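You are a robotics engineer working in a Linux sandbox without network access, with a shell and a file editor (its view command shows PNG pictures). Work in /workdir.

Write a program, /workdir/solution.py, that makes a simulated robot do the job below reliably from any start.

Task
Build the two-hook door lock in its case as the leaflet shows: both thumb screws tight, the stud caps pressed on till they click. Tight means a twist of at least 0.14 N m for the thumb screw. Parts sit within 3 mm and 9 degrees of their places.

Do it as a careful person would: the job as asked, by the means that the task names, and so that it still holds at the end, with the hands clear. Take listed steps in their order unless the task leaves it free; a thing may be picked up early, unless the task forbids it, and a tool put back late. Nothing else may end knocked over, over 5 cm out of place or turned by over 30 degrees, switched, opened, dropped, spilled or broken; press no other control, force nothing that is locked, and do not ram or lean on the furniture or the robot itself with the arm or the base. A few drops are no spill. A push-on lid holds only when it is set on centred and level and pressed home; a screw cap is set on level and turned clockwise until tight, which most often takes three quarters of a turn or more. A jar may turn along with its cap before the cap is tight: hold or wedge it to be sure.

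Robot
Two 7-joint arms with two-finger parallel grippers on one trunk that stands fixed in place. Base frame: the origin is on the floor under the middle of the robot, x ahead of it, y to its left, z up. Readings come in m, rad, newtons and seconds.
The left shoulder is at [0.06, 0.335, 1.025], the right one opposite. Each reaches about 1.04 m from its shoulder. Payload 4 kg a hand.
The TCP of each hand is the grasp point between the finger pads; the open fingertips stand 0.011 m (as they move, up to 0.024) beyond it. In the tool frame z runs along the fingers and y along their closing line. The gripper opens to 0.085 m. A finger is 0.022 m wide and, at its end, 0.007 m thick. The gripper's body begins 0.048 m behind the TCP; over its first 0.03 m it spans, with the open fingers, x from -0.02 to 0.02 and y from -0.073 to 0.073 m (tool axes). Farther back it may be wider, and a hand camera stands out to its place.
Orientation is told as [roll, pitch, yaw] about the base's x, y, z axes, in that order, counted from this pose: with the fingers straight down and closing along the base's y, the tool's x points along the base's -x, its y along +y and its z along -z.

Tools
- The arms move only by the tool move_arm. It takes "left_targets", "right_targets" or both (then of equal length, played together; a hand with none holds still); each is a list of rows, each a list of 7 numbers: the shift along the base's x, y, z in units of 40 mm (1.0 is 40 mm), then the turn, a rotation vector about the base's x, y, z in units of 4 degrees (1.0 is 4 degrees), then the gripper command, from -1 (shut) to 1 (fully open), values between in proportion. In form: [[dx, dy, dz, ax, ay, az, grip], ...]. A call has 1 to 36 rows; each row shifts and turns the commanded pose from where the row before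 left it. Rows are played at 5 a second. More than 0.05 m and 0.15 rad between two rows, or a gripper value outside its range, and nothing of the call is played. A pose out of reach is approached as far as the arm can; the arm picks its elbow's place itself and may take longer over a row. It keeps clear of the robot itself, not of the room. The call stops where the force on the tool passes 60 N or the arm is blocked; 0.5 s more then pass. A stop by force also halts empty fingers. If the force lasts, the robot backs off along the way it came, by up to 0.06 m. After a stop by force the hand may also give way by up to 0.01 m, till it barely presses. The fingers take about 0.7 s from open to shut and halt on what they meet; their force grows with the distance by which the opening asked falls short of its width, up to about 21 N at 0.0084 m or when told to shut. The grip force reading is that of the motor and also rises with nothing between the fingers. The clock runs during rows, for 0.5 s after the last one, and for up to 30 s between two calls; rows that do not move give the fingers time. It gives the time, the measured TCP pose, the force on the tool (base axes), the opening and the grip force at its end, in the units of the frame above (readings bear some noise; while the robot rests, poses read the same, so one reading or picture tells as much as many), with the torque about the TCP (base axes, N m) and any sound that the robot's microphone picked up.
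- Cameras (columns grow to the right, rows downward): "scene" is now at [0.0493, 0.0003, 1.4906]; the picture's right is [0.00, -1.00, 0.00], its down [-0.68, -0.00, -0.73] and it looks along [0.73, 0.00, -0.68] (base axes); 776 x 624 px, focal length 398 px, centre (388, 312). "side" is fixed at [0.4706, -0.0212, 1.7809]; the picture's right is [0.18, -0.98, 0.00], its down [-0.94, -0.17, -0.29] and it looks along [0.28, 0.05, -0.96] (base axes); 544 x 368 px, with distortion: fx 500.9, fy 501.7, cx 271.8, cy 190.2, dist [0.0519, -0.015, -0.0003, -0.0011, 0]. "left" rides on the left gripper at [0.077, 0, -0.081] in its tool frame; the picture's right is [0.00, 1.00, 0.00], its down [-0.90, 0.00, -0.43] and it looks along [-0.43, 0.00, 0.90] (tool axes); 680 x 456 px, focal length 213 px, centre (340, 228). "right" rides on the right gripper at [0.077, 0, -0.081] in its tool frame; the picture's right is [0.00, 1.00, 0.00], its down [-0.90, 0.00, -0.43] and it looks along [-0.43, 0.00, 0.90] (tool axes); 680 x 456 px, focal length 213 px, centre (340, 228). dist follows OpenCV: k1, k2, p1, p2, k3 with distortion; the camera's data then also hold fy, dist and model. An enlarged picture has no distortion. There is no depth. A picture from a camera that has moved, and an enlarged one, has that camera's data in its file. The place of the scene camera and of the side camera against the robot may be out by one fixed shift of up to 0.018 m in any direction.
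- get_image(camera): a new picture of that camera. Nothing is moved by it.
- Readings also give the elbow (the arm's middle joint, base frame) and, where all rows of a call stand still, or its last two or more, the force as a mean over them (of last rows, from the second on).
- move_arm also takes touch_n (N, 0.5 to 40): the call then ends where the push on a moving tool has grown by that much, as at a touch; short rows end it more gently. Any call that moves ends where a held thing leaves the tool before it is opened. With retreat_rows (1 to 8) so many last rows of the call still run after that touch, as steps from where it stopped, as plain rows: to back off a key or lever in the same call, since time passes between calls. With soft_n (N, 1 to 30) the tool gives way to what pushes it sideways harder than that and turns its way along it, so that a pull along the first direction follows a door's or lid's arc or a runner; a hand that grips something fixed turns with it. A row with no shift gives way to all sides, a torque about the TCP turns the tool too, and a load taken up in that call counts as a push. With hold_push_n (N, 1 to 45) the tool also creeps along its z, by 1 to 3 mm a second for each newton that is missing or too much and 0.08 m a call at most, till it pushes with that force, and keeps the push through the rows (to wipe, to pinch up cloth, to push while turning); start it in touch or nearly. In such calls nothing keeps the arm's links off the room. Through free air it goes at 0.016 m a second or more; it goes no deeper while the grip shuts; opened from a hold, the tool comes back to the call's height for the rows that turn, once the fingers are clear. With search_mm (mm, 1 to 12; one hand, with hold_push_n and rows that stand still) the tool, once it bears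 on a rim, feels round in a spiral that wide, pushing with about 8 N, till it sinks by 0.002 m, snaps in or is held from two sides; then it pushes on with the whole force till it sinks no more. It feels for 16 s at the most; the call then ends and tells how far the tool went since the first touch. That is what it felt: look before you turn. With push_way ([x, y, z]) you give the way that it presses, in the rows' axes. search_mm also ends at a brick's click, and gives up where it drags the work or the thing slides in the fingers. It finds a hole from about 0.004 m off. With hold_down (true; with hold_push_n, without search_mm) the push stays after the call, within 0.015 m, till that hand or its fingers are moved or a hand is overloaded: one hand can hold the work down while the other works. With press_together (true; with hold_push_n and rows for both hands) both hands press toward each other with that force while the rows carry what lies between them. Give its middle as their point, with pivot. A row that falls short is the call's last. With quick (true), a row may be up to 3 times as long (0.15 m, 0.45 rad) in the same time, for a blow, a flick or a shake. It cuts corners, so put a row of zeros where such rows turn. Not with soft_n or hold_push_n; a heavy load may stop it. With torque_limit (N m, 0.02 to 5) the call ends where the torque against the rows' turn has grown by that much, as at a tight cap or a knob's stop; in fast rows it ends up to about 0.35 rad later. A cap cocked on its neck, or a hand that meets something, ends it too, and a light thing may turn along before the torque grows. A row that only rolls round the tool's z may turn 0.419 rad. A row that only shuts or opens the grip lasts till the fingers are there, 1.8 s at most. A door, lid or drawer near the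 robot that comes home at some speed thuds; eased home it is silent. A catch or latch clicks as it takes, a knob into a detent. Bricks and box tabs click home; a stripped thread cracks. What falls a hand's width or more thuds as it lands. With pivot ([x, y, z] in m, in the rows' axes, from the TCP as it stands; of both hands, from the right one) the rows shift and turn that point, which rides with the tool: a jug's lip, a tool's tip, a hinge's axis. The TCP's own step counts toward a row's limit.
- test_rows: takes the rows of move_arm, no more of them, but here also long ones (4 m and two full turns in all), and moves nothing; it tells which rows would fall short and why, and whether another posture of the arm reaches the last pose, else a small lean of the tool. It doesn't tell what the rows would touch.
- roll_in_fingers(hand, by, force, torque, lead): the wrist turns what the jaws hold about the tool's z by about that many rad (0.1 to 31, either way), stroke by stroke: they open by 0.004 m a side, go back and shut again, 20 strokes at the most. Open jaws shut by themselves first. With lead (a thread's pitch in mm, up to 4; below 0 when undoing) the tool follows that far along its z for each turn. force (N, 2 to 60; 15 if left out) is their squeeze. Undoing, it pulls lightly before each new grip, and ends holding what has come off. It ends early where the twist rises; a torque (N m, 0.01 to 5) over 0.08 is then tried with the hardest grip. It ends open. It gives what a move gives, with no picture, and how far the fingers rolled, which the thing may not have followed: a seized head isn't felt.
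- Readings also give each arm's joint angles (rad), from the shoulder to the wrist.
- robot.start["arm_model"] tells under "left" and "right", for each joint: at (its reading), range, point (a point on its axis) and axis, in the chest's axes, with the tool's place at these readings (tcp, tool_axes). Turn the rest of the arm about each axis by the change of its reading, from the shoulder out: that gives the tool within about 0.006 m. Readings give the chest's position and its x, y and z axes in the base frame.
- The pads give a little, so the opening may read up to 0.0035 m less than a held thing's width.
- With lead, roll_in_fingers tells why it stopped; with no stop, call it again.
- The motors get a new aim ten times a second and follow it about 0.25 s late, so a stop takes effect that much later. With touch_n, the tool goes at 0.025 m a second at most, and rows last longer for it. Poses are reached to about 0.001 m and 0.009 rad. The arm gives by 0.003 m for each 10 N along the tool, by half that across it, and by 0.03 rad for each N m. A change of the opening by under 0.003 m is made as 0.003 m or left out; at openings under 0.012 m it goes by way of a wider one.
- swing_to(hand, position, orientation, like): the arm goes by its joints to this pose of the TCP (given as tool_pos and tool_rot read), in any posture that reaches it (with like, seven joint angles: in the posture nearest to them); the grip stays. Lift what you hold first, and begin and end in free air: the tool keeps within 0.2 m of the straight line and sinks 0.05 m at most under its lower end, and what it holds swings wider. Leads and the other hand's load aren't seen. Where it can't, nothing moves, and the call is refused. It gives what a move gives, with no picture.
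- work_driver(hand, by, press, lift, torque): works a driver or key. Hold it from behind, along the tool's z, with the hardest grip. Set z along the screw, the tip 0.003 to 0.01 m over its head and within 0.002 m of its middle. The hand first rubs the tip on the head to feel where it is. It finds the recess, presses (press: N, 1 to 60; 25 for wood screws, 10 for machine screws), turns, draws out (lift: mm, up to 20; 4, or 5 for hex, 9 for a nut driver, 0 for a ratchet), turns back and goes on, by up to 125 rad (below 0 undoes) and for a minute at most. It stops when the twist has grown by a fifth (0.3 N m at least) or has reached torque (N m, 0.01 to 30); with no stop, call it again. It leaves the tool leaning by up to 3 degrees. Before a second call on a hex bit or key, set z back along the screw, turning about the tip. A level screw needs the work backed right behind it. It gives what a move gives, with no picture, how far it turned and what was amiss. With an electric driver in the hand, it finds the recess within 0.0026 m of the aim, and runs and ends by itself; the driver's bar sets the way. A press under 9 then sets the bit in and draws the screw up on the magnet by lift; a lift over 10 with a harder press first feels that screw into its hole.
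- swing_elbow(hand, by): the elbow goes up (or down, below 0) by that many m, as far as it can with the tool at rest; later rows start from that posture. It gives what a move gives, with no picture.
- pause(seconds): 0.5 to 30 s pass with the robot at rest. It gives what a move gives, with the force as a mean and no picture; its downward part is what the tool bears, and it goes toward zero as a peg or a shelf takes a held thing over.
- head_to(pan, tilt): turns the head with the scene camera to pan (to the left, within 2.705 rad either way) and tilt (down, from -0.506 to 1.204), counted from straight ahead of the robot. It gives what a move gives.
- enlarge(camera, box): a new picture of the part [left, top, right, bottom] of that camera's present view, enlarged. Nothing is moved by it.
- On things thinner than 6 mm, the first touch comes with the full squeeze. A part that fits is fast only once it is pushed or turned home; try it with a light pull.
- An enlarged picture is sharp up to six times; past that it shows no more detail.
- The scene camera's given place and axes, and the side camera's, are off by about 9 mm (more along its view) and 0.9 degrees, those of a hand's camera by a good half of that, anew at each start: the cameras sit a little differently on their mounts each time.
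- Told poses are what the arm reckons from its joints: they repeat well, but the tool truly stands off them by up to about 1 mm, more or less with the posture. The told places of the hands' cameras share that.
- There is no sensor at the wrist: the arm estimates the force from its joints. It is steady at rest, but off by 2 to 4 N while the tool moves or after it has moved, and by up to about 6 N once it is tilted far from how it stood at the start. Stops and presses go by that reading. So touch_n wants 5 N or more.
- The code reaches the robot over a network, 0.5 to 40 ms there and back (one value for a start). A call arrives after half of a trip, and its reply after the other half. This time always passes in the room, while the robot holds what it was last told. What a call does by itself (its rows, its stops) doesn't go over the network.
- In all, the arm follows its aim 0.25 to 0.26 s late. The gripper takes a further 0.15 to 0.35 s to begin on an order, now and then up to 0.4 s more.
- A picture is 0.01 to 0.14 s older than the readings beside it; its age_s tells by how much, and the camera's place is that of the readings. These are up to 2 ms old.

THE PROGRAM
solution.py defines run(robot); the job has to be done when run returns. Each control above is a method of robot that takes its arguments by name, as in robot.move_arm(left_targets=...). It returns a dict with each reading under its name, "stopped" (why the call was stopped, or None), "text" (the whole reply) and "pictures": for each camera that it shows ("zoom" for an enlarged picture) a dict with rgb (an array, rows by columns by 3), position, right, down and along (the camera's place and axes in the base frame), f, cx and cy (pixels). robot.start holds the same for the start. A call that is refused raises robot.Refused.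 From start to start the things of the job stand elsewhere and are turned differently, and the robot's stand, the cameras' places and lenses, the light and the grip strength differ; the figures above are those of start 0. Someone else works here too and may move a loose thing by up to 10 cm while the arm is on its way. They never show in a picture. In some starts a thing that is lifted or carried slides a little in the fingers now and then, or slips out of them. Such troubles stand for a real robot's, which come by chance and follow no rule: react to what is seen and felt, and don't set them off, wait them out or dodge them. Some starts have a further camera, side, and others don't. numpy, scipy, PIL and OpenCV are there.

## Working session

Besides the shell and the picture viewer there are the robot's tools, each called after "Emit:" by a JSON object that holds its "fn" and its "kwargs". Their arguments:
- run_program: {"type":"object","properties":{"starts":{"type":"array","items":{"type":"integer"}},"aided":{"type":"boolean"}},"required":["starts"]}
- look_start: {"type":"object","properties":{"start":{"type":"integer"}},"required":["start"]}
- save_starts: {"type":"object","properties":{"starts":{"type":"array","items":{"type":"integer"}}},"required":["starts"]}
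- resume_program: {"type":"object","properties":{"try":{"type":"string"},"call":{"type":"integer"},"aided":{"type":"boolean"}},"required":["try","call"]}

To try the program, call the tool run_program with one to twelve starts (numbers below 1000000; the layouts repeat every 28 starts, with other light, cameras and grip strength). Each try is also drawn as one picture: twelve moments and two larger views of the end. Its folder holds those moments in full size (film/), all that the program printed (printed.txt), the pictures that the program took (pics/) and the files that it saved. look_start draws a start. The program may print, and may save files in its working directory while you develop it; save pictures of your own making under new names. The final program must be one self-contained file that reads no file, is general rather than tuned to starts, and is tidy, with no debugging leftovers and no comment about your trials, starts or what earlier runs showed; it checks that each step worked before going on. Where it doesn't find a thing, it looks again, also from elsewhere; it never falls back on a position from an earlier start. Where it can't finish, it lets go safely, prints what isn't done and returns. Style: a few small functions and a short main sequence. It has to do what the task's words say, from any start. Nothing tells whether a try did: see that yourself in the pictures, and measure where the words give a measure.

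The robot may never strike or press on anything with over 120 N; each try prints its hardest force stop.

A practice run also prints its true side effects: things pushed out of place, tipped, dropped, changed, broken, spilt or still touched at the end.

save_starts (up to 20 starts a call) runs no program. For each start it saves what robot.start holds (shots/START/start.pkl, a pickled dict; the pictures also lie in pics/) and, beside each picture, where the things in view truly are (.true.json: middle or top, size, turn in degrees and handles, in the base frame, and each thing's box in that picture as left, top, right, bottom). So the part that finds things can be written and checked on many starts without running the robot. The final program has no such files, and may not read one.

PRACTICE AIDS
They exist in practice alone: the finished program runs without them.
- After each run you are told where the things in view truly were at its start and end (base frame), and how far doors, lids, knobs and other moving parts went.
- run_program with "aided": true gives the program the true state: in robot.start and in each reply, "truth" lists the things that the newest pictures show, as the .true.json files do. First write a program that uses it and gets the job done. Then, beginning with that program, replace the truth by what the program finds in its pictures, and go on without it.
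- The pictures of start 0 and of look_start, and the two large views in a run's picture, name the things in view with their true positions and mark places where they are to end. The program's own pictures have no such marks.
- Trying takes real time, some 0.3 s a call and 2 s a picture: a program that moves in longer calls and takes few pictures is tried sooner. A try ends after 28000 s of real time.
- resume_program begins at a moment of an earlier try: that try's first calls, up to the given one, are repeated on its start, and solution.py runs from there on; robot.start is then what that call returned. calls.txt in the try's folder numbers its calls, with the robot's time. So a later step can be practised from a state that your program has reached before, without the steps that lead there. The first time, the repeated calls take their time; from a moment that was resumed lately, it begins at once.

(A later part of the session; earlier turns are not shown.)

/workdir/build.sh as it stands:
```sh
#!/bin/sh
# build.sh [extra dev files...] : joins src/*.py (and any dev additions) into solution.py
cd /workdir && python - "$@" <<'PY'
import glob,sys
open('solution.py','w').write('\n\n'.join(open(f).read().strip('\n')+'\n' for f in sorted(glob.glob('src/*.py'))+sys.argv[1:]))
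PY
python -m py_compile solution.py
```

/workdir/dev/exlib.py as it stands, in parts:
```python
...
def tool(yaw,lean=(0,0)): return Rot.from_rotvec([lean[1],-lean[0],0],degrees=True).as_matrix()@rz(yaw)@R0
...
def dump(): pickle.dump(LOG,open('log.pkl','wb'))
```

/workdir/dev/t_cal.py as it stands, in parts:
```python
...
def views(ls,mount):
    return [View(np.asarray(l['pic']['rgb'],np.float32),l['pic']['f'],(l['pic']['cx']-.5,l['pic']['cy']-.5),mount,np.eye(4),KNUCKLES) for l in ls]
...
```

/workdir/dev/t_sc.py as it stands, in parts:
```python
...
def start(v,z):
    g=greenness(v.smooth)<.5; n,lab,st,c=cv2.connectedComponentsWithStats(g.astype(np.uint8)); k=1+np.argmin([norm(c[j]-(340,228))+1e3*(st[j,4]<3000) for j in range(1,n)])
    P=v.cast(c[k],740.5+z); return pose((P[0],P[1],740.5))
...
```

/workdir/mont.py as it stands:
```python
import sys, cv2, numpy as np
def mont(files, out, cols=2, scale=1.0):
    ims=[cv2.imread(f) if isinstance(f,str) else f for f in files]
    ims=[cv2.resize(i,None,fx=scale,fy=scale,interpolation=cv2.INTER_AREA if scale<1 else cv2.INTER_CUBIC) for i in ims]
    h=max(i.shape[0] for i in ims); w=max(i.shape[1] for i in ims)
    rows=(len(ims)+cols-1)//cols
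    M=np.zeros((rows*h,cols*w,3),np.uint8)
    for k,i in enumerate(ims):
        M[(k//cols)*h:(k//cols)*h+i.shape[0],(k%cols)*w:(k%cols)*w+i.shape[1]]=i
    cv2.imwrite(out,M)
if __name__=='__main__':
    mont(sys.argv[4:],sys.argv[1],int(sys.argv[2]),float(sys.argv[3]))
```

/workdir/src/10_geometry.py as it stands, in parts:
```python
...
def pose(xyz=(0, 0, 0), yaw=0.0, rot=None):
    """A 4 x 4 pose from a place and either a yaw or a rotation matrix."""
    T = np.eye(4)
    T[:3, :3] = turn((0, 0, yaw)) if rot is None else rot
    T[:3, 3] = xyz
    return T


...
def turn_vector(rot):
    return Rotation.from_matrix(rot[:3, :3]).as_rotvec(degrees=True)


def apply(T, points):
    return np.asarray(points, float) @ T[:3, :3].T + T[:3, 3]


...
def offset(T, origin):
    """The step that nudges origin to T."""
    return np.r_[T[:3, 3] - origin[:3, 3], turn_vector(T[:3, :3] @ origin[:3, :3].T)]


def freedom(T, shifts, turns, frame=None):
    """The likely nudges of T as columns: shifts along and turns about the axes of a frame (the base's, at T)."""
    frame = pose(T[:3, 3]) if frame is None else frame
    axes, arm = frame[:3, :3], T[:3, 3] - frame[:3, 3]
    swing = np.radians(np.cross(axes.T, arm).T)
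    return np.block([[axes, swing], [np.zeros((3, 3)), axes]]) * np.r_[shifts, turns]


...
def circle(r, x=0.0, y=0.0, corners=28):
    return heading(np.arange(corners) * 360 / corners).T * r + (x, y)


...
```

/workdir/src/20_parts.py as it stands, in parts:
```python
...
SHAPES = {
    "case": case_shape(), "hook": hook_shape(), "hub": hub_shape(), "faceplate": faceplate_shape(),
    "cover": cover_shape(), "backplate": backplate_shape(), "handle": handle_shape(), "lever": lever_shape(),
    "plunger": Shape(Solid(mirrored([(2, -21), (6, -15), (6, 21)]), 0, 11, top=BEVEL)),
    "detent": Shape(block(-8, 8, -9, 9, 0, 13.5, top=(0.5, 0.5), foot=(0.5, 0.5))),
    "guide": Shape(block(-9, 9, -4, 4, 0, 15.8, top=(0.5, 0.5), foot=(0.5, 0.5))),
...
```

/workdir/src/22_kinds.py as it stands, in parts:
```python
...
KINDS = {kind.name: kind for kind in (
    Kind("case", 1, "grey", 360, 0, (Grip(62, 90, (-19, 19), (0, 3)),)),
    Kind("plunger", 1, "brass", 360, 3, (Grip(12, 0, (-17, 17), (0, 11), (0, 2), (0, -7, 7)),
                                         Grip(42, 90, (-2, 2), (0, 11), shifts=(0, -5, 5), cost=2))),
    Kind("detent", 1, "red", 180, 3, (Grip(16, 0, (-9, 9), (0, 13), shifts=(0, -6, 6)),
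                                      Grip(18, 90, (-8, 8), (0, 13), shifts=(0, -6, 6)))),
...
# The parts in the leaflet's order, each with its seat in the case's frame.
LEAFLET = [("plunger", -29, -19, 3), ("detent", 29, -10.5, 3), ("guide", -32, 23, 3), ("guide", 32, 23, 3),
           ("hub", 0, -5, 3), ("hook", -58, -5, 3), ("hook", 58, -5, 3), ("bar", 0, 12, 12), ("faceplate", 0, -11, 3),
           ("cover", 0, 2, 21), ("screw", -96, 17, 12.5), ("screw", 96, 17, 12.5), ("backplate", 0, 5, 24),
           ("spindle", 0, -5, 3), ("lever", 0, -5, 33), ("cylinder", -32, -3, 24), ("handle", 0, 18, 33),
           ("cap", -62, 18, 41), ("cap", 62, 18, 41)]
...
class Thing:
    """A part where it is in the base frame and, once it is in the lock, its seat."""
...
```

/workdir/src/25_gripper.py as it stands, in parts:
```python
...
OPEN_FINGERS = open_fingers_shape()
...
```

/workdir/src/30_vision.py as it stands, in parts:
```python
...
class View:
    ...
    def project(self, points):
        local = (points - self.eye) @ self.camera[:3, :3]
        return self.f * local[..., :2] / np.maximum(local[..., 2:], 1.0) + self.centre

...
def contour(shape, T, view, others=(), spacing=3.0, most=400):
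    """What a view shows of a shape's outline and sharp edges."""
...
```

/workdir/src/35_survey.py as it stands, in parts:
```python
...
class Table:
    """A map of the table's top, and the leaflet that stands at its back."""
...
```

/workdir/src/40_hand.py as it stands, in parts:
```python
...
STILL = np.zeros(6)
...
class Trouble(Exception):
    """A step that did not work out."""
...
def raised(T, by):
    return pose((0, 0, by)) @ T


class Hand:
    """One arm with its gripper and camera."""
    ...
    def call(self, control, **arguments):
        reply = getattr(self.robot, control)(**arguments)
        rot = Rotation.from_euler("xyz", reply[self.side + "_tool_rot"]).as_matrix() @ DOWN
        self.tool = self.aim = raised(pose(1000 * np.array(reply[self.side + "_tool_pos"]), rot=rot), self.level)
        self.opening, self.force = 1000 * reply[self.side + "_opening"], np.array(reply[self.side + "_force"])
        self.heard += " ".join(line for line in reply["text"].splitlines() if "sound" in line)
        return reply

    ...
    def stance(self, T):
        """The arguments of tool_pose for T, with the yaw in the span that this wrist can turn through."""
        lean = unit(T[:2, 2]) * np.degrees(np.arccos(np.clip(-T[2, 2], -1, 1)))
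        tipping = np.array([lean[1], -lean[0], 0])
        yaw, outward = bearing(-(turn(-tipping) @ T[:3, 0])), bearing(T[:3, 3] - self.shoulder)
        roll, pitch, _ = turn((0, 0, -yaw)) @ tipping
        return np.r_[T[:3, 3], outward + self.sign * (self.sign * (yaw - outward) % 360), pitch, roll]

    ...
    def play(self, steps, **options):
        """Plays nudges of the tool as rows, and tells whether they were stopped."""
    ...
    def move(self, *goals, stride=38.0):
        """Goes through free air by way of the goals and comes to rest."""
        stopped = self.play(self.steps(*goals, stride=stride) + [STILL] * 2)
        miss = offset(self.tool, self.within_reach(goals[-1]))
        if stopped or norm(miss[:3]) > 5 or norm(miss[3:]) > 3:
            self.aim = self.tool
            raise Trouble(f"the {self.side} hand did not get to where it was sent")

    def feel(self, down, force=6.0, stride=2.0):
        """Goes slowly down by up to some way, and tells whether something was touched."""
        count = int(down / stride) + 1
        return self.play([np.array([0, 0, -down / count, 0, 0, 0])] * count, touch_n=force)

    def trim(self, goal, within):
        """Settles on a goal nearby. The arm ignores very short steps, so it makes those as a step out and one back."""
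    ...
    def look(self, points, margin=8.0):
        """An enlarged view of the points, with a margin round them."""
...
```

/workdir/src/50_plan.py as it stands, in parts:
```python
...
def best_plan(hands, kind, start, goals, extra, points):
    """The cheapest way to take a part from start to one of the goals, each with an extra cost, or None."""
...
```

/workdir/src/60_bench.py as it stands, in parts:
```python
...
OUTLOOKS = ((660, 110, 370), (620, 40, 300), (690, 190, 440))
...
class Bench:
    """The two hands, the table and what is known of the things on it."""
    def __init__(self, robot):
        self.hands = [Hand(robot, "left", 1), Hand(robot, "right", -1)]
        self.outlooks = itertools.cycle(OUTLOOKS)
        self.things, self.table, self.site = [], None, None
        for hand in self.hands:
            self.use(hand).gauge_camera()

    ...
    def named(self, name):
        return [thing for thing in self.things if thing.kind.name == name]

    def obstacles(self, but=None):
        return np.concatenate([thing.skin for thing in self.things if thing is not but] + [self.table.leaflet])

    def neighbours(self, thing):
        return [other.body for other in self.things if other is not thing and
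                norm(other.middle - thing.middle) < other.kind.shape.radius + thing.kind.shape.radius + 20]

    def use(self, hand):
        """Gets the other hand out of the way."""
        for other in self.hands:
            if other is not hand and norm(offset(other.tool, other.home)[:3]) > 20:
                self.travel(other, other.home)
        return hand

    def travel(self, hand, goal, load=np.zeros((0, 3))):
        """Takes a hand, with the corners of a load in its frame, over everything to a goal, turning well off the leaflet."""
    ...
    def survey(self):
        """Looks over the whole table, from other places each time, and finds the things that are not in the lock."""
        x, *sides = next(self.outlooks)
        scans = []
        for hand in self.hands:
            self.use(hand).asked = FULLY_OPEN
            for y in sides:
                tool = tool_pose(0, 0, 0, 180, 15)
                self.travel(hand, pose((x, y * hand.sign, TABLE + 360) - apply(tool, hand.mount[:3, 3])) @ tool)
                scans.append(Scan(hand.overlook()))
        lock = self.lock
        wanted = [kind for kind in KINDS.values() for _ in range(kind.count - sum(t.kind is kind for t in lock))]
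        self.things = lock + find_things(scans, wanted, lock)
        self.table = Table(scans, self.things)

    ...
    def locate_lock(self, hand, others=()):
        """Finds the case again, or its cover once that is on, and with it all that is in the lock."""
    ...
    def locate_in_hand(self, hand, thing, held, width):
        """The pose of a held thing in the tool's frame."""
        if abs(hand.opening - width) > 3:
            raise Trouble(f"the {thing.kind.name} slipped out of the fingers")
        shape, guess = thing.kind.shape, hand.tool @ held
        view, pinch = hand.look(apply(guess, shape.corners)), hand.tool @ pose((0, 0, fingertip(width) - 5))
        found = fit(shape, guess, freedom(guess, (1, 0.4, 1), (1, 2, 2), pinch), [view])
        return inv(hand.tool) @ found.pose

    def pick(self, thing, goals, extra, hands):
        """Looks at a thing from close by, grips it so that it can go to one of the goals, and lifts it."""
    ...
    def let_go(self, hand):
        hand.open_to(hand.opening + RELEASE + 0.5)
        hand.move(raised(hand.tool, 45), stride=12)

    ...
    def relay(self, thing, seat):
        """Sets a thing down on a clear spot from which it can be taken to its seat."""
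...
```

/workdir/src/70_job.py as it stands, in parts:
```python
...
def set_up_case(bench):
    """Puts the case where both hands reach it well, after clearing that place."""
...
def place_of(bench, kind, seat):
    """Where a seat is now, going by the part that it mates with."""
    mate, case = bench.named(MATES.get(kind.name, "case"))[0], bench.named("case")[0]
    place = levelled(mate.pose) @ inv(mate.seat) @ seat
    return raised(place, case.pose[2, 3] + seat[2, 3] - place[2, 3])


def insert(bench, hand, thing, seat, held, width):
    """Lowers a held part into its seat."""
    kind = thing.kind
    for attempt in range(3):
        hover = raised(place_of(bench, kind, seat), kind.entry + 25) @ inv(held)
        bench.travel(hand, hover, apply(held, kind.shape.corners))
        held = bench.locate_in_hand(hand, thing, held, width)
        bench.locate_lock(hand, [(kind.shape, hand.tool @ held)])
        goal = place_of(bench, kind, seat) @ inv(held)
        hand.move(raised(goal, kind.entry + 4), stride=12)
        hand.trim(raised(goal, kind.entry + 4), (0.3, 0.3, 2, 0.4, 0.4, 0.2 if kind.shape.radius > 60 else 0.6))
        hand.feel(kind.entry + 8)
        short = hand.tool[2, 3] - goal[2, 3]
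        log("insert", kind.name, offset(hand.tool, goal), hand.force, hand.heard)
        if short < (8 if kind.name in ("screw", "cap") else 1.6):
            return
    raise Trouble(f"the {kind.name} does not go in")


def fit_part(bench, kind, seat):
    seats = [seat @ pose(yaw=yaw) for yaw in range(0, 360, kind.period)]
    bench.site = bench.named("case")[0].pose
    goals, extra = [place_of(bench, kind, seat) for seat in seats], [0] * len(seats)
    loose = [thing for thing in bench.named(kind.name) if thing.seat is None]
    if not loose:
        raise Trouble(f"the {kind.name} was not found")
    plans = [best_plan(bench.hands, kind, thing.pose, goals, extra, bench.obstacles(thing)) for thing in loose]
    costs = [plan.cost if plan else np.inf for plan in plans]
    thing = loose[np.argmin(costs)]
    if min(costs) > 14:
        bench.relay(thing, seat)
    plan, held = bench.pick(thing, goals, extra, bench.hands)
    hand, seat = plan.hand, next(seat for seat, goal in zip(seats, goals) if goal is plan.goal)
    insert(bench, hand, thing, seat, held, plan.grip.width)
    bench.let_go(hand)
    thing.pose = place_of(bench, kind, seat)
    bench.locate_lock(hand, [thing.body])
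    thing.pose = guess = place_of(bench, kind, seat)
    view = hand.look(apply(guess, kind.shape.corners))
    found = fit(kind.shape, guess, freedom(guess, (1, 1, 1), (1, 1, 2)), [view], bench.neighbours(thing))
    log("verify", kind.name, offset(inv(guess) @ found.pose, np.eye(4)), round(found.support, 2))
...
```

View /workdir/runs/009_start3/film.png

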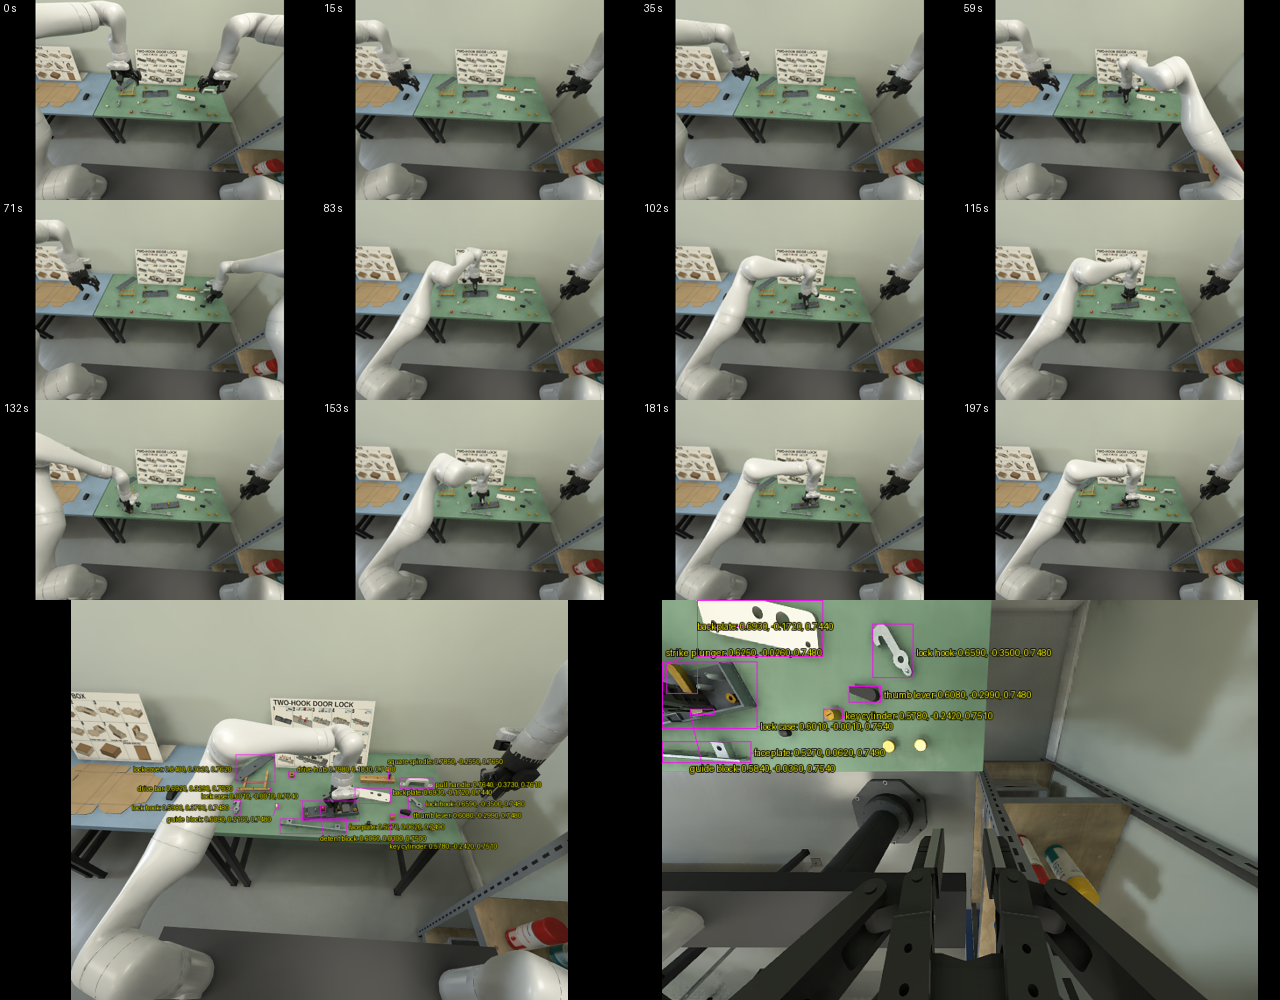

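```bash
cd /workdir && cat > dev/harness.py <<'E'
import pickle as _pk, json as _js, glob as _gl, os as _os, time as _tm, sys, traceback
np.set_printoptions(suppress=True,linewidth=200,precision=2)
_N=[0]
def start_no(): return int(_os.getcwd().split('start')[-1].split('_')[0])
def overlay(v,items,tag,others=()):
    im=v.rgb[:,:,::-1].clip(0,255).astype(np.uint8).copy()
    for shape,T in items:
        c=contour(shape,T,v,others,spacing=5,most=900)
        for u,o in zip(v.project(c.points),c.outline): cv2.circle(im,tuple(np.round(u*16).astype(int)),12,(255,0,255) if o else (255,200,0),-1,cv2.LINE_AA,4)
    cv2.putText(im,tag,(4,16),0,.55,(0,0,255),2); _N[0]+=1; cv2.imwrite(f'o{_N[0]:03d}.jpg',im)
def sp(T): return f"{T[:3,3].round(1)} {turn_vector(T).round(1)}"
_LOG=open('log.txt','w'); _T=[0]; _CALLS=[0]
def log(*a): print(f'{_T[0]:.0f}s c{_CALLS[0]} o{_N[0]}',*a,file=_LOG,flush=True)
class _Robot:
    def __init__(s,r): s._r=r; s.start=r.start; s.Refused=r.Refused
    def __getattr__(s,n):
        f=getattr(s._r,n)
        def g(**a):
            _CALLS[0]+=1
            r=f(**a)
            if 'time_s' in r: _T[0]=r['time_s']
            if n not in('enlarge','get_image'):
                extra=[l for l in r['text'].splitlines() if not l.startswith(('left_','right_','time_s','chest','head')) and 'joints allow' not in l and 'changed by as much as was asked' not in l]
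                if extra: log('  text:',n,' | '.join(extra)[:400])
                k=[x for x in r if not x.startswith(('left','right','chest','head','time_s','text','stopped','pictures'))]
                if k: log('  keys:',{x:r[x] for x in k if x!='truth'})
            return r
        return g
def _name(shape): return [k for k,s in SHAPES.items() if s is shape][0]
_fit=fit
def fit(shape,guess,spread,views,others=()):
    f=_fit(shape,guess,spread,views,others); fr=sys._getframe(1); who=fr.f_code.co_name
    many=who.startswith('<')
    if many: who=fr.f_back.f_code.co_name
    if views[0].size[0]==680 and shape is not OPEN_FINGERS:
        name=_name(shape)
        if name!='cylinder' or not many or f.support>.6:
            overlay(views[0],[(shape,f.pose)],f'{_N[0]+1} {who} {name} {f.support:.2f}',others)
            v=views[0]; _pk.dump(dict(name=name,who=who,guess=guess,spread=spread,found=f.pose,rgb=cv2.imencode('.jpg',(v.rgb*.7).clip(0,255).astype(np.uint8),[1,97])[1],f=v.f,centre=v.centre,camera=v.camera,tool=v.tool,boxes=v.boxes,others=[(_name(o),T) for o,T in others]),open(f'f{_N[0]:03d}.pkl','wb'))
            log('   fit',who,name,f'{f.support:.2f}',offset(f.pose,guess).round(1))
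    return f
_pick=Bench.pick
def _pick2(self,thing,*a,**k):
    log('PICK',thing.kind.name,sp(thing.pose)); plan,held=_pick(self,thing,*a,**k); h=plan.hand
    log('  picked',h.side,plan.grip.width,f'open {h.opening:.1f} cost {plan.cost:.1f} stance',h.stance(h.tool).round(),'goal',sp(plan.goal)); return plan,held
Bench.pick=_pick2
def _state(b):
    return dict(start=start_no(),time=_T[0],calls=_CALLS[0],hands=[{k:v for k,v in h.__dict__.items() if k!='robot'} for h in b.hands],
        things=[dict(t.__dict__,kind=t.kind.name) for t in b.things],table=b.table.__dict__ if b.table else None,
        rest={k:v for k,v in b.__dict__.items() if k not in('hands','things','table','robot')})
def _restore(b,robot,d):
    b.hands=[Hand.__new__(Hand) for _ in d['hands']]
    for h,x in zip(b.hands,d['hands']): h.__dict__.update(x,robot=robot)
    b.things=[Thing(**dict(t,kind=KINDS[t['kind']])) for t in d['things']]
    b.table=Table.__new__(Table); b.table.__dict__.update(d['table']); b.__dict__.update(d['rest']); _CALLS[0]=d['calls']; _T[0]=d['time']
_init=Bench.__init__
def _init2(self,robot):
    t=robot.start['time_s']
    if t==0: return _init(self,robot)
    for f in sorted(_gl.glob(f'/workdir/runs/*_start{start_no()}*/ck_*.pkl'))[::-1]:
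        d=_pk.load(open(f,'rb'))
        if abs(d['time']-t)<.02: _restore(self,robot,d); log('resumed',f); return
    raise SystemExit('no checkpoint at %s'%t)
Bench.__init__=_init2
_step=next_step
def next_step(bench,*a,**k):
    if bench.table:
        h=bench.hands[0]; h.call('pause',seconds=0.5) if False else None
        _pk.dump(_state(bench),open(f'ck_{_CALLS[0]:04d}.pkl','wb')); log('CHECKPOINT',_CALLS[0],'lock',len(bench.lock))
    try: return _step(bench,*a,**k)
    except Trouble as e: log('TROUBLE',e); raise
_run=run
def run(robot):
    t=_tm.time()
    try: _run(_Robot(robot))
    except Exception: log(traceback.format_exc()); print('EXC',traceback.format_exc()[-300:])
    log('END real',round(_tm.time()-t),'cpu',round(_tm.process_time()))
E
python - <<'E'
import re
s=open('src/70_job.py').read()
a=s.index('def insert('); 
s=s[:a]+'''def insert(bench, hand, thing, seat, held, width):
    """Lowers a held part into its seat."""
    kind = thing.kind
    for attempt in range(2):
        hover = raised(place_of(bench, kind, seat), kind.entry + 25) @ inv(held)
        bench.travel(hand, hover, apply(held, kind.shape.corners))
        held = bench.locate_in_hand(hand, thing, held, width)
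        bench.locate_lock(hand, [(kind.shape, hand.tool @ held)])
        place = place_of(bench, kind, seat)
        goal = place @ inv(held)
        show = lambda what: log("  ", what, kind.name, offset(inv(bench.site) @ hand.tool @ held, inv(bench.site) @ place), hand.force)
        hand.move(raised(goal, kind.entry + 4), stride=12)
        hand.trim(raised(goal, kind.entry + 4), (0.3, 0.3, 2, 0.4, 0.4, 0.2 if kind.shape.radius > 60 else 0.6))
        show("trimmed")
        hand.feel(2.5)
        hand.play([STILL] * 2)
        show("free")
        hand.feel(kind.entry + 8)
        show("touch")
        if kind.name in ("screw", "cap"):
            return
        if hand.tool[2, 3] - goal[2, 3] > 0.7:
            hand.play([STILL] * 5, hold_push_n=12, push_way=[0, 0, -1])
            hand.aim = hand.tool
            show("press")
        if hand.tool[2, 3] - goal[2, 3] > 0.7:
            hand.play([STILL] * 2, hold_push_n=12, push_way=[0, 0, -1], search_mm=2)
            hand.aim = hand.tool
            show("search")
        if hand.tool[2, 3] - goal[2, 3] < 1.6:
            return
    log("NOT IN", kind.name)


def fit_part(bench, kind, seat):
    seats = [seat @ pose(yaw=yaw) for yaw in range(0, 360, kind.period)]
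    bench.site = bench.named("case")[0].pose
    goals, extra = [place_of(bench, kind, seat) for seat in seats], [0] * len(seats)
    loose = [thing for thing in bench.named(kind.name) if thing.seat is None]
    if not loose:
        raise Trouble(f"the {kind.name} was not found")
    plans = [best_plan(bench.hands, kind, thing.pose, goals, extra, bench.obstacles(thing)) for thing in loose]
    costs = [plan.cost if plan else np.inf for plan in plans]
    thing = loose[np.argmin(costs)]
    if min(costs) > 14:
        bench.relay(thing, seat)
    plan, held = bench.pick(thing, goals, extra, bench.hands)
    hand, seat = plan.hand, next(seat for seat, goal in zip(seats, goals) if goal is plan.goal)
    insert(bench, hand, thing, seat, held, plan.grip.width)
    bench.let_go(hand)
    thing.pose = place_of(bench, kind, seat)
    bench.locate_lock(hand, [thing.body])
    thing.pose = guess = place_of(bench, kind, seat)
    view = hand.look(apply(guess, kind.shape.corners))
    found = fit(kind.shape, guess, freedom(guess, (1, 1, 1), (1, 1, 2)), [view], bench.neighbours(thing))
    case = bench.named("case")[0].pose
    log("verify", kind.name, offset(inv(case) @ found.pose, seat), round(found.support, 2))
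    found = fit(kind.shape, guess, freedom(guess, (1, 1, 0.1), (0.1, 0.1, 2)), [view], bench.neighbours(thing))
    thing.pose, thing.seat = found.pose, seat
    hand.play([STILL])


def next_step(bench):
    if bench.table is None:
        bench.survey()
    elif not bench.lock:
        set_up_case(bench)
    else:
        name, *seat = LEAFLET[len(bench.lock) - 1]
        fit_part(bench, KINDS[name], pose(seat))


def run(robot):
    bench = Bench(robot)
    while len(bench.lock) <= 10:
        next_step(bench)
    bench.use(None)
'''
open('src/70_job.py','w').write(s)
s=open('src/22_kinds.py').read()
s=s.replace('("plunger", -29, -19, 3)','("plunger", -29, -20, 3)').replace('("guide", -32, 23, 3), ("guide", 32, 23, 3)','("guide", -32, 23.4, 3), ("guide", 32, 23.4, 3)')
open('src/22_kinds.py','w').write(s)
s=open('src/60_bench.py').read()
s=s.replace('''        self.outlooks = itertools.cycle(OUTLOOKS)
        self.things, self.table, self.site = [], None, None''','''        self.things, self.table, self.site, self.surveys = [], None, None, 0''')
s=s.replace('''        x, *sides = next(self.outlooks)
        scans = []''','''        x, *sides = OUTLOOKS[self.surveys % len(OUTLOOKS)]
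        self.surveys, scans = self.surveys + 1, []''')
s=s.replace('freedom(guess, (1, 0.4, 1), (1, 2, 2), pinch)','freedom(guess, (1, 0.4, 0.3), (1, 2, 2), pinch)')
open('src/60_bench.py','w').write(s)
E
./build.sh dev/harness.py && echo ok
```

```text
ok
```

Emit:
{"fn": "run_program", "kwargs": {"starts": [3,4,1,2]}}

```text
start 3: the program ran to its end; ended at 78 s after 43 calls; force stops 0; side effects: wl hook is still touched; picture: runs/010_start3/film.png
truly, at the start (base frame, m): lock case middle [0.718, 0.086, 0.754], turned -83.0 degrees; lock hook middle [0.617, -0.013, 0.748], turned 6.0 degrees; guide block middle [0.563, 0.454, 0.748], turned -103.0 degrees; lock hook middle [0.598, 0.379, 0.748], turned 93.0 degrees; guide block middle [0.609, 0.216, 0.748], turned 11.0 degrees; drive hub middle [0.798, 0.183, 0.748], turned -37.0 degrees; strike plunger middle [0.636, 0.169, 0.745], turned 57.0 degrees; detent block middle [0.523, 0.253, 0.747], turned -108.0 degrees; drive bar middle [0.692, 0.329, 0.753], turned -86.0 degrees; faceplate middle [0.527, 0.062, 0.749], turned -94.0 degrees; lock cover middle [0.84, 0.362, 0.762], turned -32.0 degrees; square spindle middle [0.785, -0.255, 0.765], turned -90.0 degrees; backplate middle [0.693, -0.172, 0.744], turned 79.0 degrees; key cylinder middle [0.578, -0.242, 0.751], turned -153.0 degrees; thumb lever middle [0.608, -0.299, 0.748], turned 78.0 degrees; pull handle middle [0.764, -0.373, 0.761], turned -91.0 degrees
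truly, at the end (base frame, m): lock case middle [0.718, 0.086, 0.754], turned -83.0 degrees; lock hook middle [0.658, -0.376, 0.816], turned 176.0 degrees; guide block middle [0.563, 0.454, 0.748], turned -103.0 degrees; lock hook middle [0.598, 0.379, 0.748], turned 93.0 degrees; guide block middle [0.609, 0.216, 0.748], turned 11.0 degrees; drive hub middle [0.798, 0.183, 0.748], turned -37.0 degrees; strike plunger middle [0.636, 0.169, 0.745], turned 57.0 degrees; detent block middle [0.523, 0.253, 0.747], turned -108.0 degrees; drive bar middle [0.692, 0.329, 0.753], turned -86.0 degrees; faceplate middle [0.527, 0.062, 0.749], turned -94.0 degrees; lock cover middle [0.84, 0.362, 0.762], turned -32.0 degrees; square spindle middle [0.785, -0.255, 0.765], turned -90.0 degrees; backplate middle [0.693, -0.172, 0.744], turned 79.0 degrees; key cylinder middle [0.578, -0.242, 0.751], turned -153.0 degrees; thumb lever middle [0.608, -0.299, 0.748], turned 78.0 degrees; pull handle middle [0.764, -0.373, 0.761], turned -91.0 degrees
EXC ", line 1180, in travel
    hand.move(leave, *drawn_in, arrive, goal)
    ~~~~~~~~~^^^^^^^^^^^^^^^^^^^^^^^^^^^^^^^^
  File "solution.py", line 910, in move
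    raise Trouble(f"the {self.side} hand did not get to where it was sent")
<run_path>.Trouble: the right hand did not get to where it was sent

start 4: the program ran to its end; ended at 110 s after 67 calls; force stops 0; side effects: none; picture: runs/010_start4/film.png
truly, at the start (base frame, m): lock case middle [0.7, -0.1, 0.754], turned -90.0 degrees; lock hook middle [0.588, 0.063, 0.748], turned 135.0 degrees; guide block middle [0.517, 0.165, 0.748], turned 35.0 degrees; lock hook middle [0.678, 0.316, 0.748], turned 7.0 degrees; guide block middle [0.62, -0.141, 0.748], turned 143.0 degrees; drive hub middle [0.524, 0.303, 0.748], turned 79.0 degrees; strike plunger middle [0.601, 0.137, 0.745], turned -144.0 degrees; detent block middle [0.766, -0.077, 0.747], turned -89.0 degrees; drive bar middle [0.698, 0.14, 0.753], turned -89.0 degrees; faceplate middle [0.558, -0.154, 0.749], turned 90.0 degrees; lock cover middle [0.775, 0.14, 0.764], turned -89.0 degrees; square spindle middle [0.785, -0.405, 0.765], turned -90.0 degrees; backplate middle [0.695, -0.318, 0.744], turned -96.0 degrees; key cylinder middle [0.845, -0.411, 0.751], turned 9.0 degrees; thumb lever middle [0.689, -0.46, 0.748], turned -144.0 degrees; pull handle middle [0.591, -0.476, 0.761], turned -68.0 degrees
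truly, at the end (base frame, m): lock case middle [0.551, -0.13, 0.754], turned -90.0 degrees; lock hook middle [0.588, 0.063, 0.748], turned 135.0 degrees; guide block middle [0.517, 0.165, 0.748], turned 35.0 degrees; lock hook middle [0.678, 0.316, 0.748], turned 7.0 degrees; guide block middle [0.62, -0.141, 0.748], turned 143.0 degrees; drive hub middle [0.524, 0.303, 0.748], turned 79.0 degrees; strike plunger middle [0.661, 0.124, 0.745], turned -129.0 degrees; detent block middle [0.766, -0.077, 0.747], turned -89.0 degrees; drive bar middle [0.698, 0.14, 0.753], turned -89.0 degrees; faceplate middle [0.647, -0.443, 0.749], turned -60.0 degrees; lock cover middle [0.775, 0.14, 0.764], turned -89.0 degrees; square spindle middle [0.785, -0.405, 0.765], turned -90.0 degrees; backplate middle [0.695, -0.318, 0.744], turned -96.0 degrees; key cylinder middle [0.845, -0.411, 0.751], turned 9.0 degrees; thumb lever middle [0.689, -0.46, 0.748], turned -144.0 degrees; pull handle middle [0.591, -0.476, 0.761], turned -68.0 degrees
EXC e)); plan,held=_pick(self,thing,*a,**k); h=plan.hand
                                                          ~~~~~^^^^^^^^^^^^^^^^^^^
  File "solution.py", line 1251, in pick
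    raise Trouble(f"the fingers did not close on the {name}")
<run_path>.Trouble: the fingers did not close on the plunger

start 1: the program ran to its end; ended at 140 s after 77 calls; force stops 0; side effects: none; picture: runs/010_start1/film.png
truly, at the start (base frame, m): lock case middle [0.689, -0.089, 0.754], turned -86.0 degrees; lock hook middle [0.532, 0.236, 0.748], turned 54.0 degrees; guide block middle [0.808, 0.047, 0.748], turned 85.0 degrees; lock hook middle [0.645, 0.084, 0.748], turned 36.0 degrees; guide block middle [0.6, 0.009, 0.748], turned -9.0 degrees; drive hub middle [0.721, 0.093, 0.748], turned -179.0 degrees; strike plunger middle [0.673, 0.375, 0.745], turned 137.0 degrees; detent block middle [0.646, 0.204, 0.747], turned 115.0 degrees; drive bar middle [0.707, 0.23, 0.753], turned -88.0 degrees; faceplate middle [0.524, -0.097, 0.749], turned -99.0 degrees; lock cover middle [0.784, 0.232, 0.764], turned -88.0 degrees; square spindle middle [0.785, -0.355, 0.765], turned -90.0 degrees; backplate middle [0.754, -0.459, 0.744], turned -1.0 degrees; key cylinder middle [0.779, -0.034, 0.751], turned 39.0 degrees; thumb lever middle [0.552, -0.352, 0.748], turned 51.0 degrees; pull handle middle [0.644, -0.321, 0.761], turned -84.0 degrees
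truly, at the end (base frame, m): lock case middle [0.548, 0.053, 0.754], turned 91.0 degrees; lock hook middle [0.532, 0.236, 0.748], turned 54.0 degrees; guide block middle [0.808, 0.047, 0.748], turned 85.0 degrees; lock hook middle [0.645, 0.084, 0.748], turned 36.0 degrees; guide block middle [0.71, -0.377, 0.748], turned 150.0 degrees; drive hub middle [0.721, 0.093, 0.748], turned -179.0 degrees; strike plunger middle [0.673, 0.375, 0.745], turned 137.0 degrees; detent block middle [0.646, 0.204, 0.747], turned 115.0 degrees; drive bar middle [0.707, 0.23, 0.753], turned -88.0 degrees; faceplate middle [0.652, 0.336, 0.749], turned 30.0 degrees; lock cover middle [0.784, 0.232, 0.764], turned -88.0 degrees; square spindle middle [0.785, -0.355, 0.765], turned -90.0 degrees; backplate middle [0.754, -0.459, 0.744], turned -1.0 degrees; key cylinder middle [0.779, -0.034, 0.751], turned 39.0 degrees; thumb lever middle [0.552, -0.352, 0.748], turned 51.0 degrees; pull handle middle [0.644, -0.321, 0.761], turned -84.0 degrees
EXC ", line 1180, in travel
    hand.move(leave, *drawn_in, arrive, goal)
    ~~~~~~~~~^^^^^^^^^^^^^^^^^^^^^^^^^^^^^^^^
  File "solution.py", line 910, in move
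    raise Trouble(f"the {self.side} hand did not get to where it was sent")
<run_path>.Trouble: the right hand did not get to where it was sent

start 2: the program ran to its end; ended at 134 s after 68 calls; force stops 0; side effects: none; picture: runs/010_start2/film.png
truly, at the start (base frame, m): lock case middle [0.7, -0.15, 0.754], turned -90.0 degrees; lock hook middle [0.631, 0.229, 0.748], turned -171.0 degrees; guide block middle [0.638, -0.017, 0.748], turned -42.0 degrees; lock hook middle [0.629, 0.071, 0.748], turned -172.0 degrees; guide block middle [0.633, -0.227, 0.748], turned 59.0 degrees; drive hub middle [0.607, -0.143, 0.748], turned 50.0 degrees; strike plunger middle [0.542, 0.061, 0.745], turned -99.0 degrees; detent block middle [0.6, -0.09, 0.747], turned 154.0 degrees; drive bar middle [0.698, 0.105, 0.753], turned -101.0 degrees; faceplate middle [0.536, -0.126, 0.749], turned -91.0 degrees; lock cover middle [0.753, 0.201, 0.761], turned -88.0 degrees; square spindle middle [0.785, -0.455, 0.765], turned -90.0 degrees; backplate middle [0.723, -0.393, 0.744], turned -86.0 degrees; key cylinder middle [0.827, -0.531, 0.751], turned -129.0 degrees; thumb lever middle [0.547, -0.327, 0.748], turned 70.0 degrees; pull handle middle [0.594, -0.399, 0.761], turned -85.0 degrees
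truly, at the end (base frame, m): lock case middle [0.701, -0.149, 0.754], turned 90.0 degrees; lock hook middle [0.631, 0.229, 0.748], turned -171.0 degrees; guide block middle [0.638, -0.017, 0.748], turned -42.0 degrees; lock hook middle [0.629, 0.071, 0.748], turned -172.0 degrees; guide block middle [0.633, -0.227, 0.748], turned 59.0 degrees; drive hub middle [0.607, -0.143, 0.748], turned 50.0 degrees; strike plunger middle [0.722, -0.178, 0.748], turned 90.0 degrees; detent block middle [0.6, -0.09, 0.747], turned 154.0 degrees; drive bar middle [0.698, 0.105, 0.753], turned -101.0 degrees; faceplate middle [0.536, -0.126, 0.749], turned -91.0 degrees; lock cover middle [0.753, 0.201, 0.761], turned -88.0 degrees; square spindle middle [0.785, -0.455, 0.765], turned -90.0 degrees; backplate middle [0.723, -0.393, 0.744], turned -86.0 degrees; key cylinder middle [0.827, -0.531, 0.751], turned -129.0 degrees; thumb lever middle [0.547, -0.327, 0.748], turned 70.0 degrees; pull handle middle [0.594, -0.399, 0.761], turned -85.0 degrees
EXC ine 1258, in let_go
    hand.move(raised(hand.tool, 45), stride=12)
    ~~~~~~~~~^^^^^^^^^^^^^^^^^^^^^^^^^^^^^^^^^^
  File "solution.py", line 910, in move
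    raise Trouble(f"the {self.side} hand did not get to where it was sent")
<run_path>.Trouble: the right hand did not get to where it was sent
```

```bash
cd /workdir && for k in 3 4 1 2; do echo "== $k"; grep -v '^ *File\|^    \|~~~' runs/010_start$k/log.txt | cut -c1-330 | tail -22; done
```

```text
== 3
42s c35 o0 CHECKPOINT 35 lock 0
42s c35 o0 PICK hook [609.4   0.1 740. ] [0.  0.  6.3]
59s c37 o1    fit locate hook 0.78 [ 0.7 -1.4  0.2  0.   0.  -0. ]
72s c42 o1   picked right 22 open 22.0 cost 2.9 stance [ 610.   -2.  802. -264.    0.   -0.] goal [ 690. -420.  740.] [  0.   0. 180.]
78s c43 o1   text: move_arm the right upper arm leant on something, up to 62 N | hardest press of base, trunk or arm so far: 59 N | stops so far: 1 | stopped in row 26 (right hand): the arm was blocked (upper arm on something outside); the commanded pose is now the measured one
78s c43 o1   keys: {'the right upper arm leant on something, up to 62 N': '', 'hardest press of base, trunk or arm so far': '59 N', 'stops so far': 1}
78s c43 o1 TROUBLE the right hand did not get to where it was sent
78s c43 o1 Traceback (most recent call last):
<run_path>.Trouble: the right hand did not get to where it was sent

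78s c43 o1 END real 131 cpu 15
== 4
42s c35 o0 CHECKPOINT 35 lock 0
42s c35 o0 PICK faceplate [ 553.6 -154.1  740. ] [ 0.   0.  90.2]
58s c37 o1    fit locate faceplate 0.93 [-1.4 -0.7  0.   0.   0.   0. ]
65s c42 o1   picked right 4 open 3.6 cost 7.3 stance [ 570. -154.  802. -270.   -0.   -0.] goal [ 650. -440.  740.] [  0.   0. -60.]
72s c44 o2    fit locate_in_hand faceplate 0.87 [ 0.2 -0.1  0.1  0.  -0.5 -0.1]
79s c48 o2 PICK case [699.8 -99.5 740. ] [  0.   0. -90.]
83s c50 o3    fit locate case 0.66 [-0.1  0.3 -0.2  0.   0.  -0. ]
89s c54 o3   picked right 62 open 62.1 cost 4.0 stance [700. -99. 796. -90.  -1.  -0.] goal [ 550. -130.  740.] [  0.   0. -90.]
91s c56 o4    fit locate_in_hand case 0.62 [-0.1  0.1 -0.1  0.5 -0.2 -0.2]
98s c60 o4 CHECKPOINT 60 lock 1
98s c60 o4 PICK plunger [601.  138.2 740. ] [  -0.    -0.  -144.3]
105s c63 o5    fit locate plunger 0.55 [ 0.4 -0.7  0.   0.   0.   0.4]
110s c67 o5 TROUBLE the fingers did not close on the plunger
110s c67 o5 Traceback (most recent call last):
<run_path>.Trouble: the fingers did not close on the plunger

110s c67 o5 END real 196 cpu 14
== 1
42s c35 o0 CHECKPOINT 35 lock 0
42s c35 o0 PICK guide [599.9   9.  740. ] [  0.    0.  170.3]
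59s c37 o1    fit locate guide 0.83 [ 0.6 -0.3  0.1  0.   0.   0.9]
69s c42 o1   picked right 18 open 18.0 cost 2.9 stance [ 599.   10.  803. -279.    1.    1.] goal [ 710. -380.  740.] [  0.   0. -30.]
75s c44 o2    fit locate_in_hand guide 0.74 [-0.8 -0.8  0.1  0.4 -0.1  0.5]
82s c48 o2 PICK faceplate [529.4 -98.7 740. ] [ -0.   -0.  -98.8]
90s c51 o3    fit locate faceplate 0.94 [-0.4  0.6  0.   0.   0.   0.1]
96s c56 o3   picked left 4 open 3.6 cost 6.8 stance [511. -95. 800.  81.   0.   0.] goal [650. 340. 740.] [ 0.  0. 30.]
102s c58 o4    fit locate_in_hand faceplate 0.87 [-0.3 -0.1  0.1  0.3  0.1  0. ]
108s c62 o4 PICK case [689.6 -90.1 740. ] [  0.    0.  -85.6]
115s c65 o5    fit locate case 0.67 [ 0.3  0.4 -0.1  0.   0.  -0. ]
123s c70 o5   picked right 62 open 62.0 cost 3.8 stance [688. -87. 797. -85.   1.   1.] goal [550.  50. 740.] [ 0.  0. 90.]
129s c72 o6    fit locate_in_hand case 0.64 [ 0.1  0.2  0.   0.3 -0.6 -0.3]
136s c76 o6 CHECKPOINT 76 lock 1
136s c76 o6 PICK plunger [673.9 376.  740. ] [  0.    0.  136.8]
140s c77 o6 TROUBLE the right hand did not get to where it was sent
140s c77 o6 Traceback (most recent call last):
<run_path>.Trouble: the right hand did not get to where it was sent

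140s c77 o6 END real 226 cpu 16
== 2
43s c35 o0 PICK case [ 699.4 -150.9  740. ] [ -0.   -0.  -90.1]
61s c37 o1    fit locate case 0.63 [ 1.1  0.2  0.1  0.   0.  -0.1]
68s c41 o1   picked right 62 open 61.9 cost 3.7 stance [ 702. -152.  796.  -90.    0.   -0.] goal [ 700. -150.  740.] [ 0.  0. 90.]
75s c43 o2    fit locate_in_hand case 0.59 [ 0.  -0.5  0.1  0.2 -0.2 -0.1]
82s c47 o2 CHECKPOINT 47 lock 1
82s c47 o2 PICK plunger [541.4  61.2 740. ] [ -0.   -0.  -99.1]
91s c50 o3    fit locate plunger 0.70 [ 2.  -0.8  0.2  0.   0.   0.6]
98s c55 o3   picked right 12 open 12.0 cost 1.4 stance [546.  61. 804.  -8.  -0.   0.] goal [ 720.7 -178.8  743. ] [ 0.  0. 90.]
105s c57 o4    fit locate_in_hand plunger 0.67 [ 0.2 -0.2  0.   0.1  1.6  0.5]
105s c58 o5    fit locate_lock case 0.59 [0.1 0.2 1.  0.1 0.1 0.1]
109s c61 o5    trimmed plunger [-0.   -0.14  6.93 -0.11  0.12  0.24] [ 0.9  0.3 -0.5]
111s c63 o5    free plunger [ 0.1  -0.44  4.63 -0.11  0.12  0.24] [ 0.6 -0.4  0.2]
112s c64 o5    touch plunger [ 0.1  -0.64  1.13 -0.11  0.12  0.24] [0.8 0.8 1.6]
114s c65 o5    press plunger [ 0.26 -0.79  0.93  0.01  0.    0.36] [-3.8 -0.5 12.2]
130s c66 o5   text: move_arm the right tool went since the first touch: [0.0005, 0.0001, 0.0001]
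130s c66 o5   keys: {'the right tool went since the first touch': [0.0005, 0.0001, 0.0001]}
130s c66 o5    search plunger [ 0.46 -1.34  1.13 -0.11 -0.23  0.08] [-2.3  1.8  5.4]
134s c68 o5 TROUBLE the right hand did not get to where it was sent
134s c68 o5 Traceback (most recent call last):
<run_path>.Trouble: the right hand did not get to where it was sent

134s c68 o5 END real 246 cpu 16
```

```bash
cd /workdir && ls runs/010_start3/film runs/010_start1/film; python mont.py tmp/m.png 2 1 runs/010_start3/film/11* runs/010_start1/film/11* runs/010_start4/o005.jpg runs/010_start2/o004.jpg
```

```text
runs/010_start1/film:
00_0s.png
01_15s.png
02_22s.png
03_35s.png
04_59s.png
05_75s.png
06_80s.png
07_91s.png
08_103s.png
09_118s.png
10_129s.png
11_140s.png

runs/010_start3/film:
00_0s.png
01_8s.png
02_15s.png
03_22s.png
04_30s.png
05_35s.png
06_43s.png
07_59s.png
08_66s.png
09_72s.png
10_78s.png
11_78s.png
```

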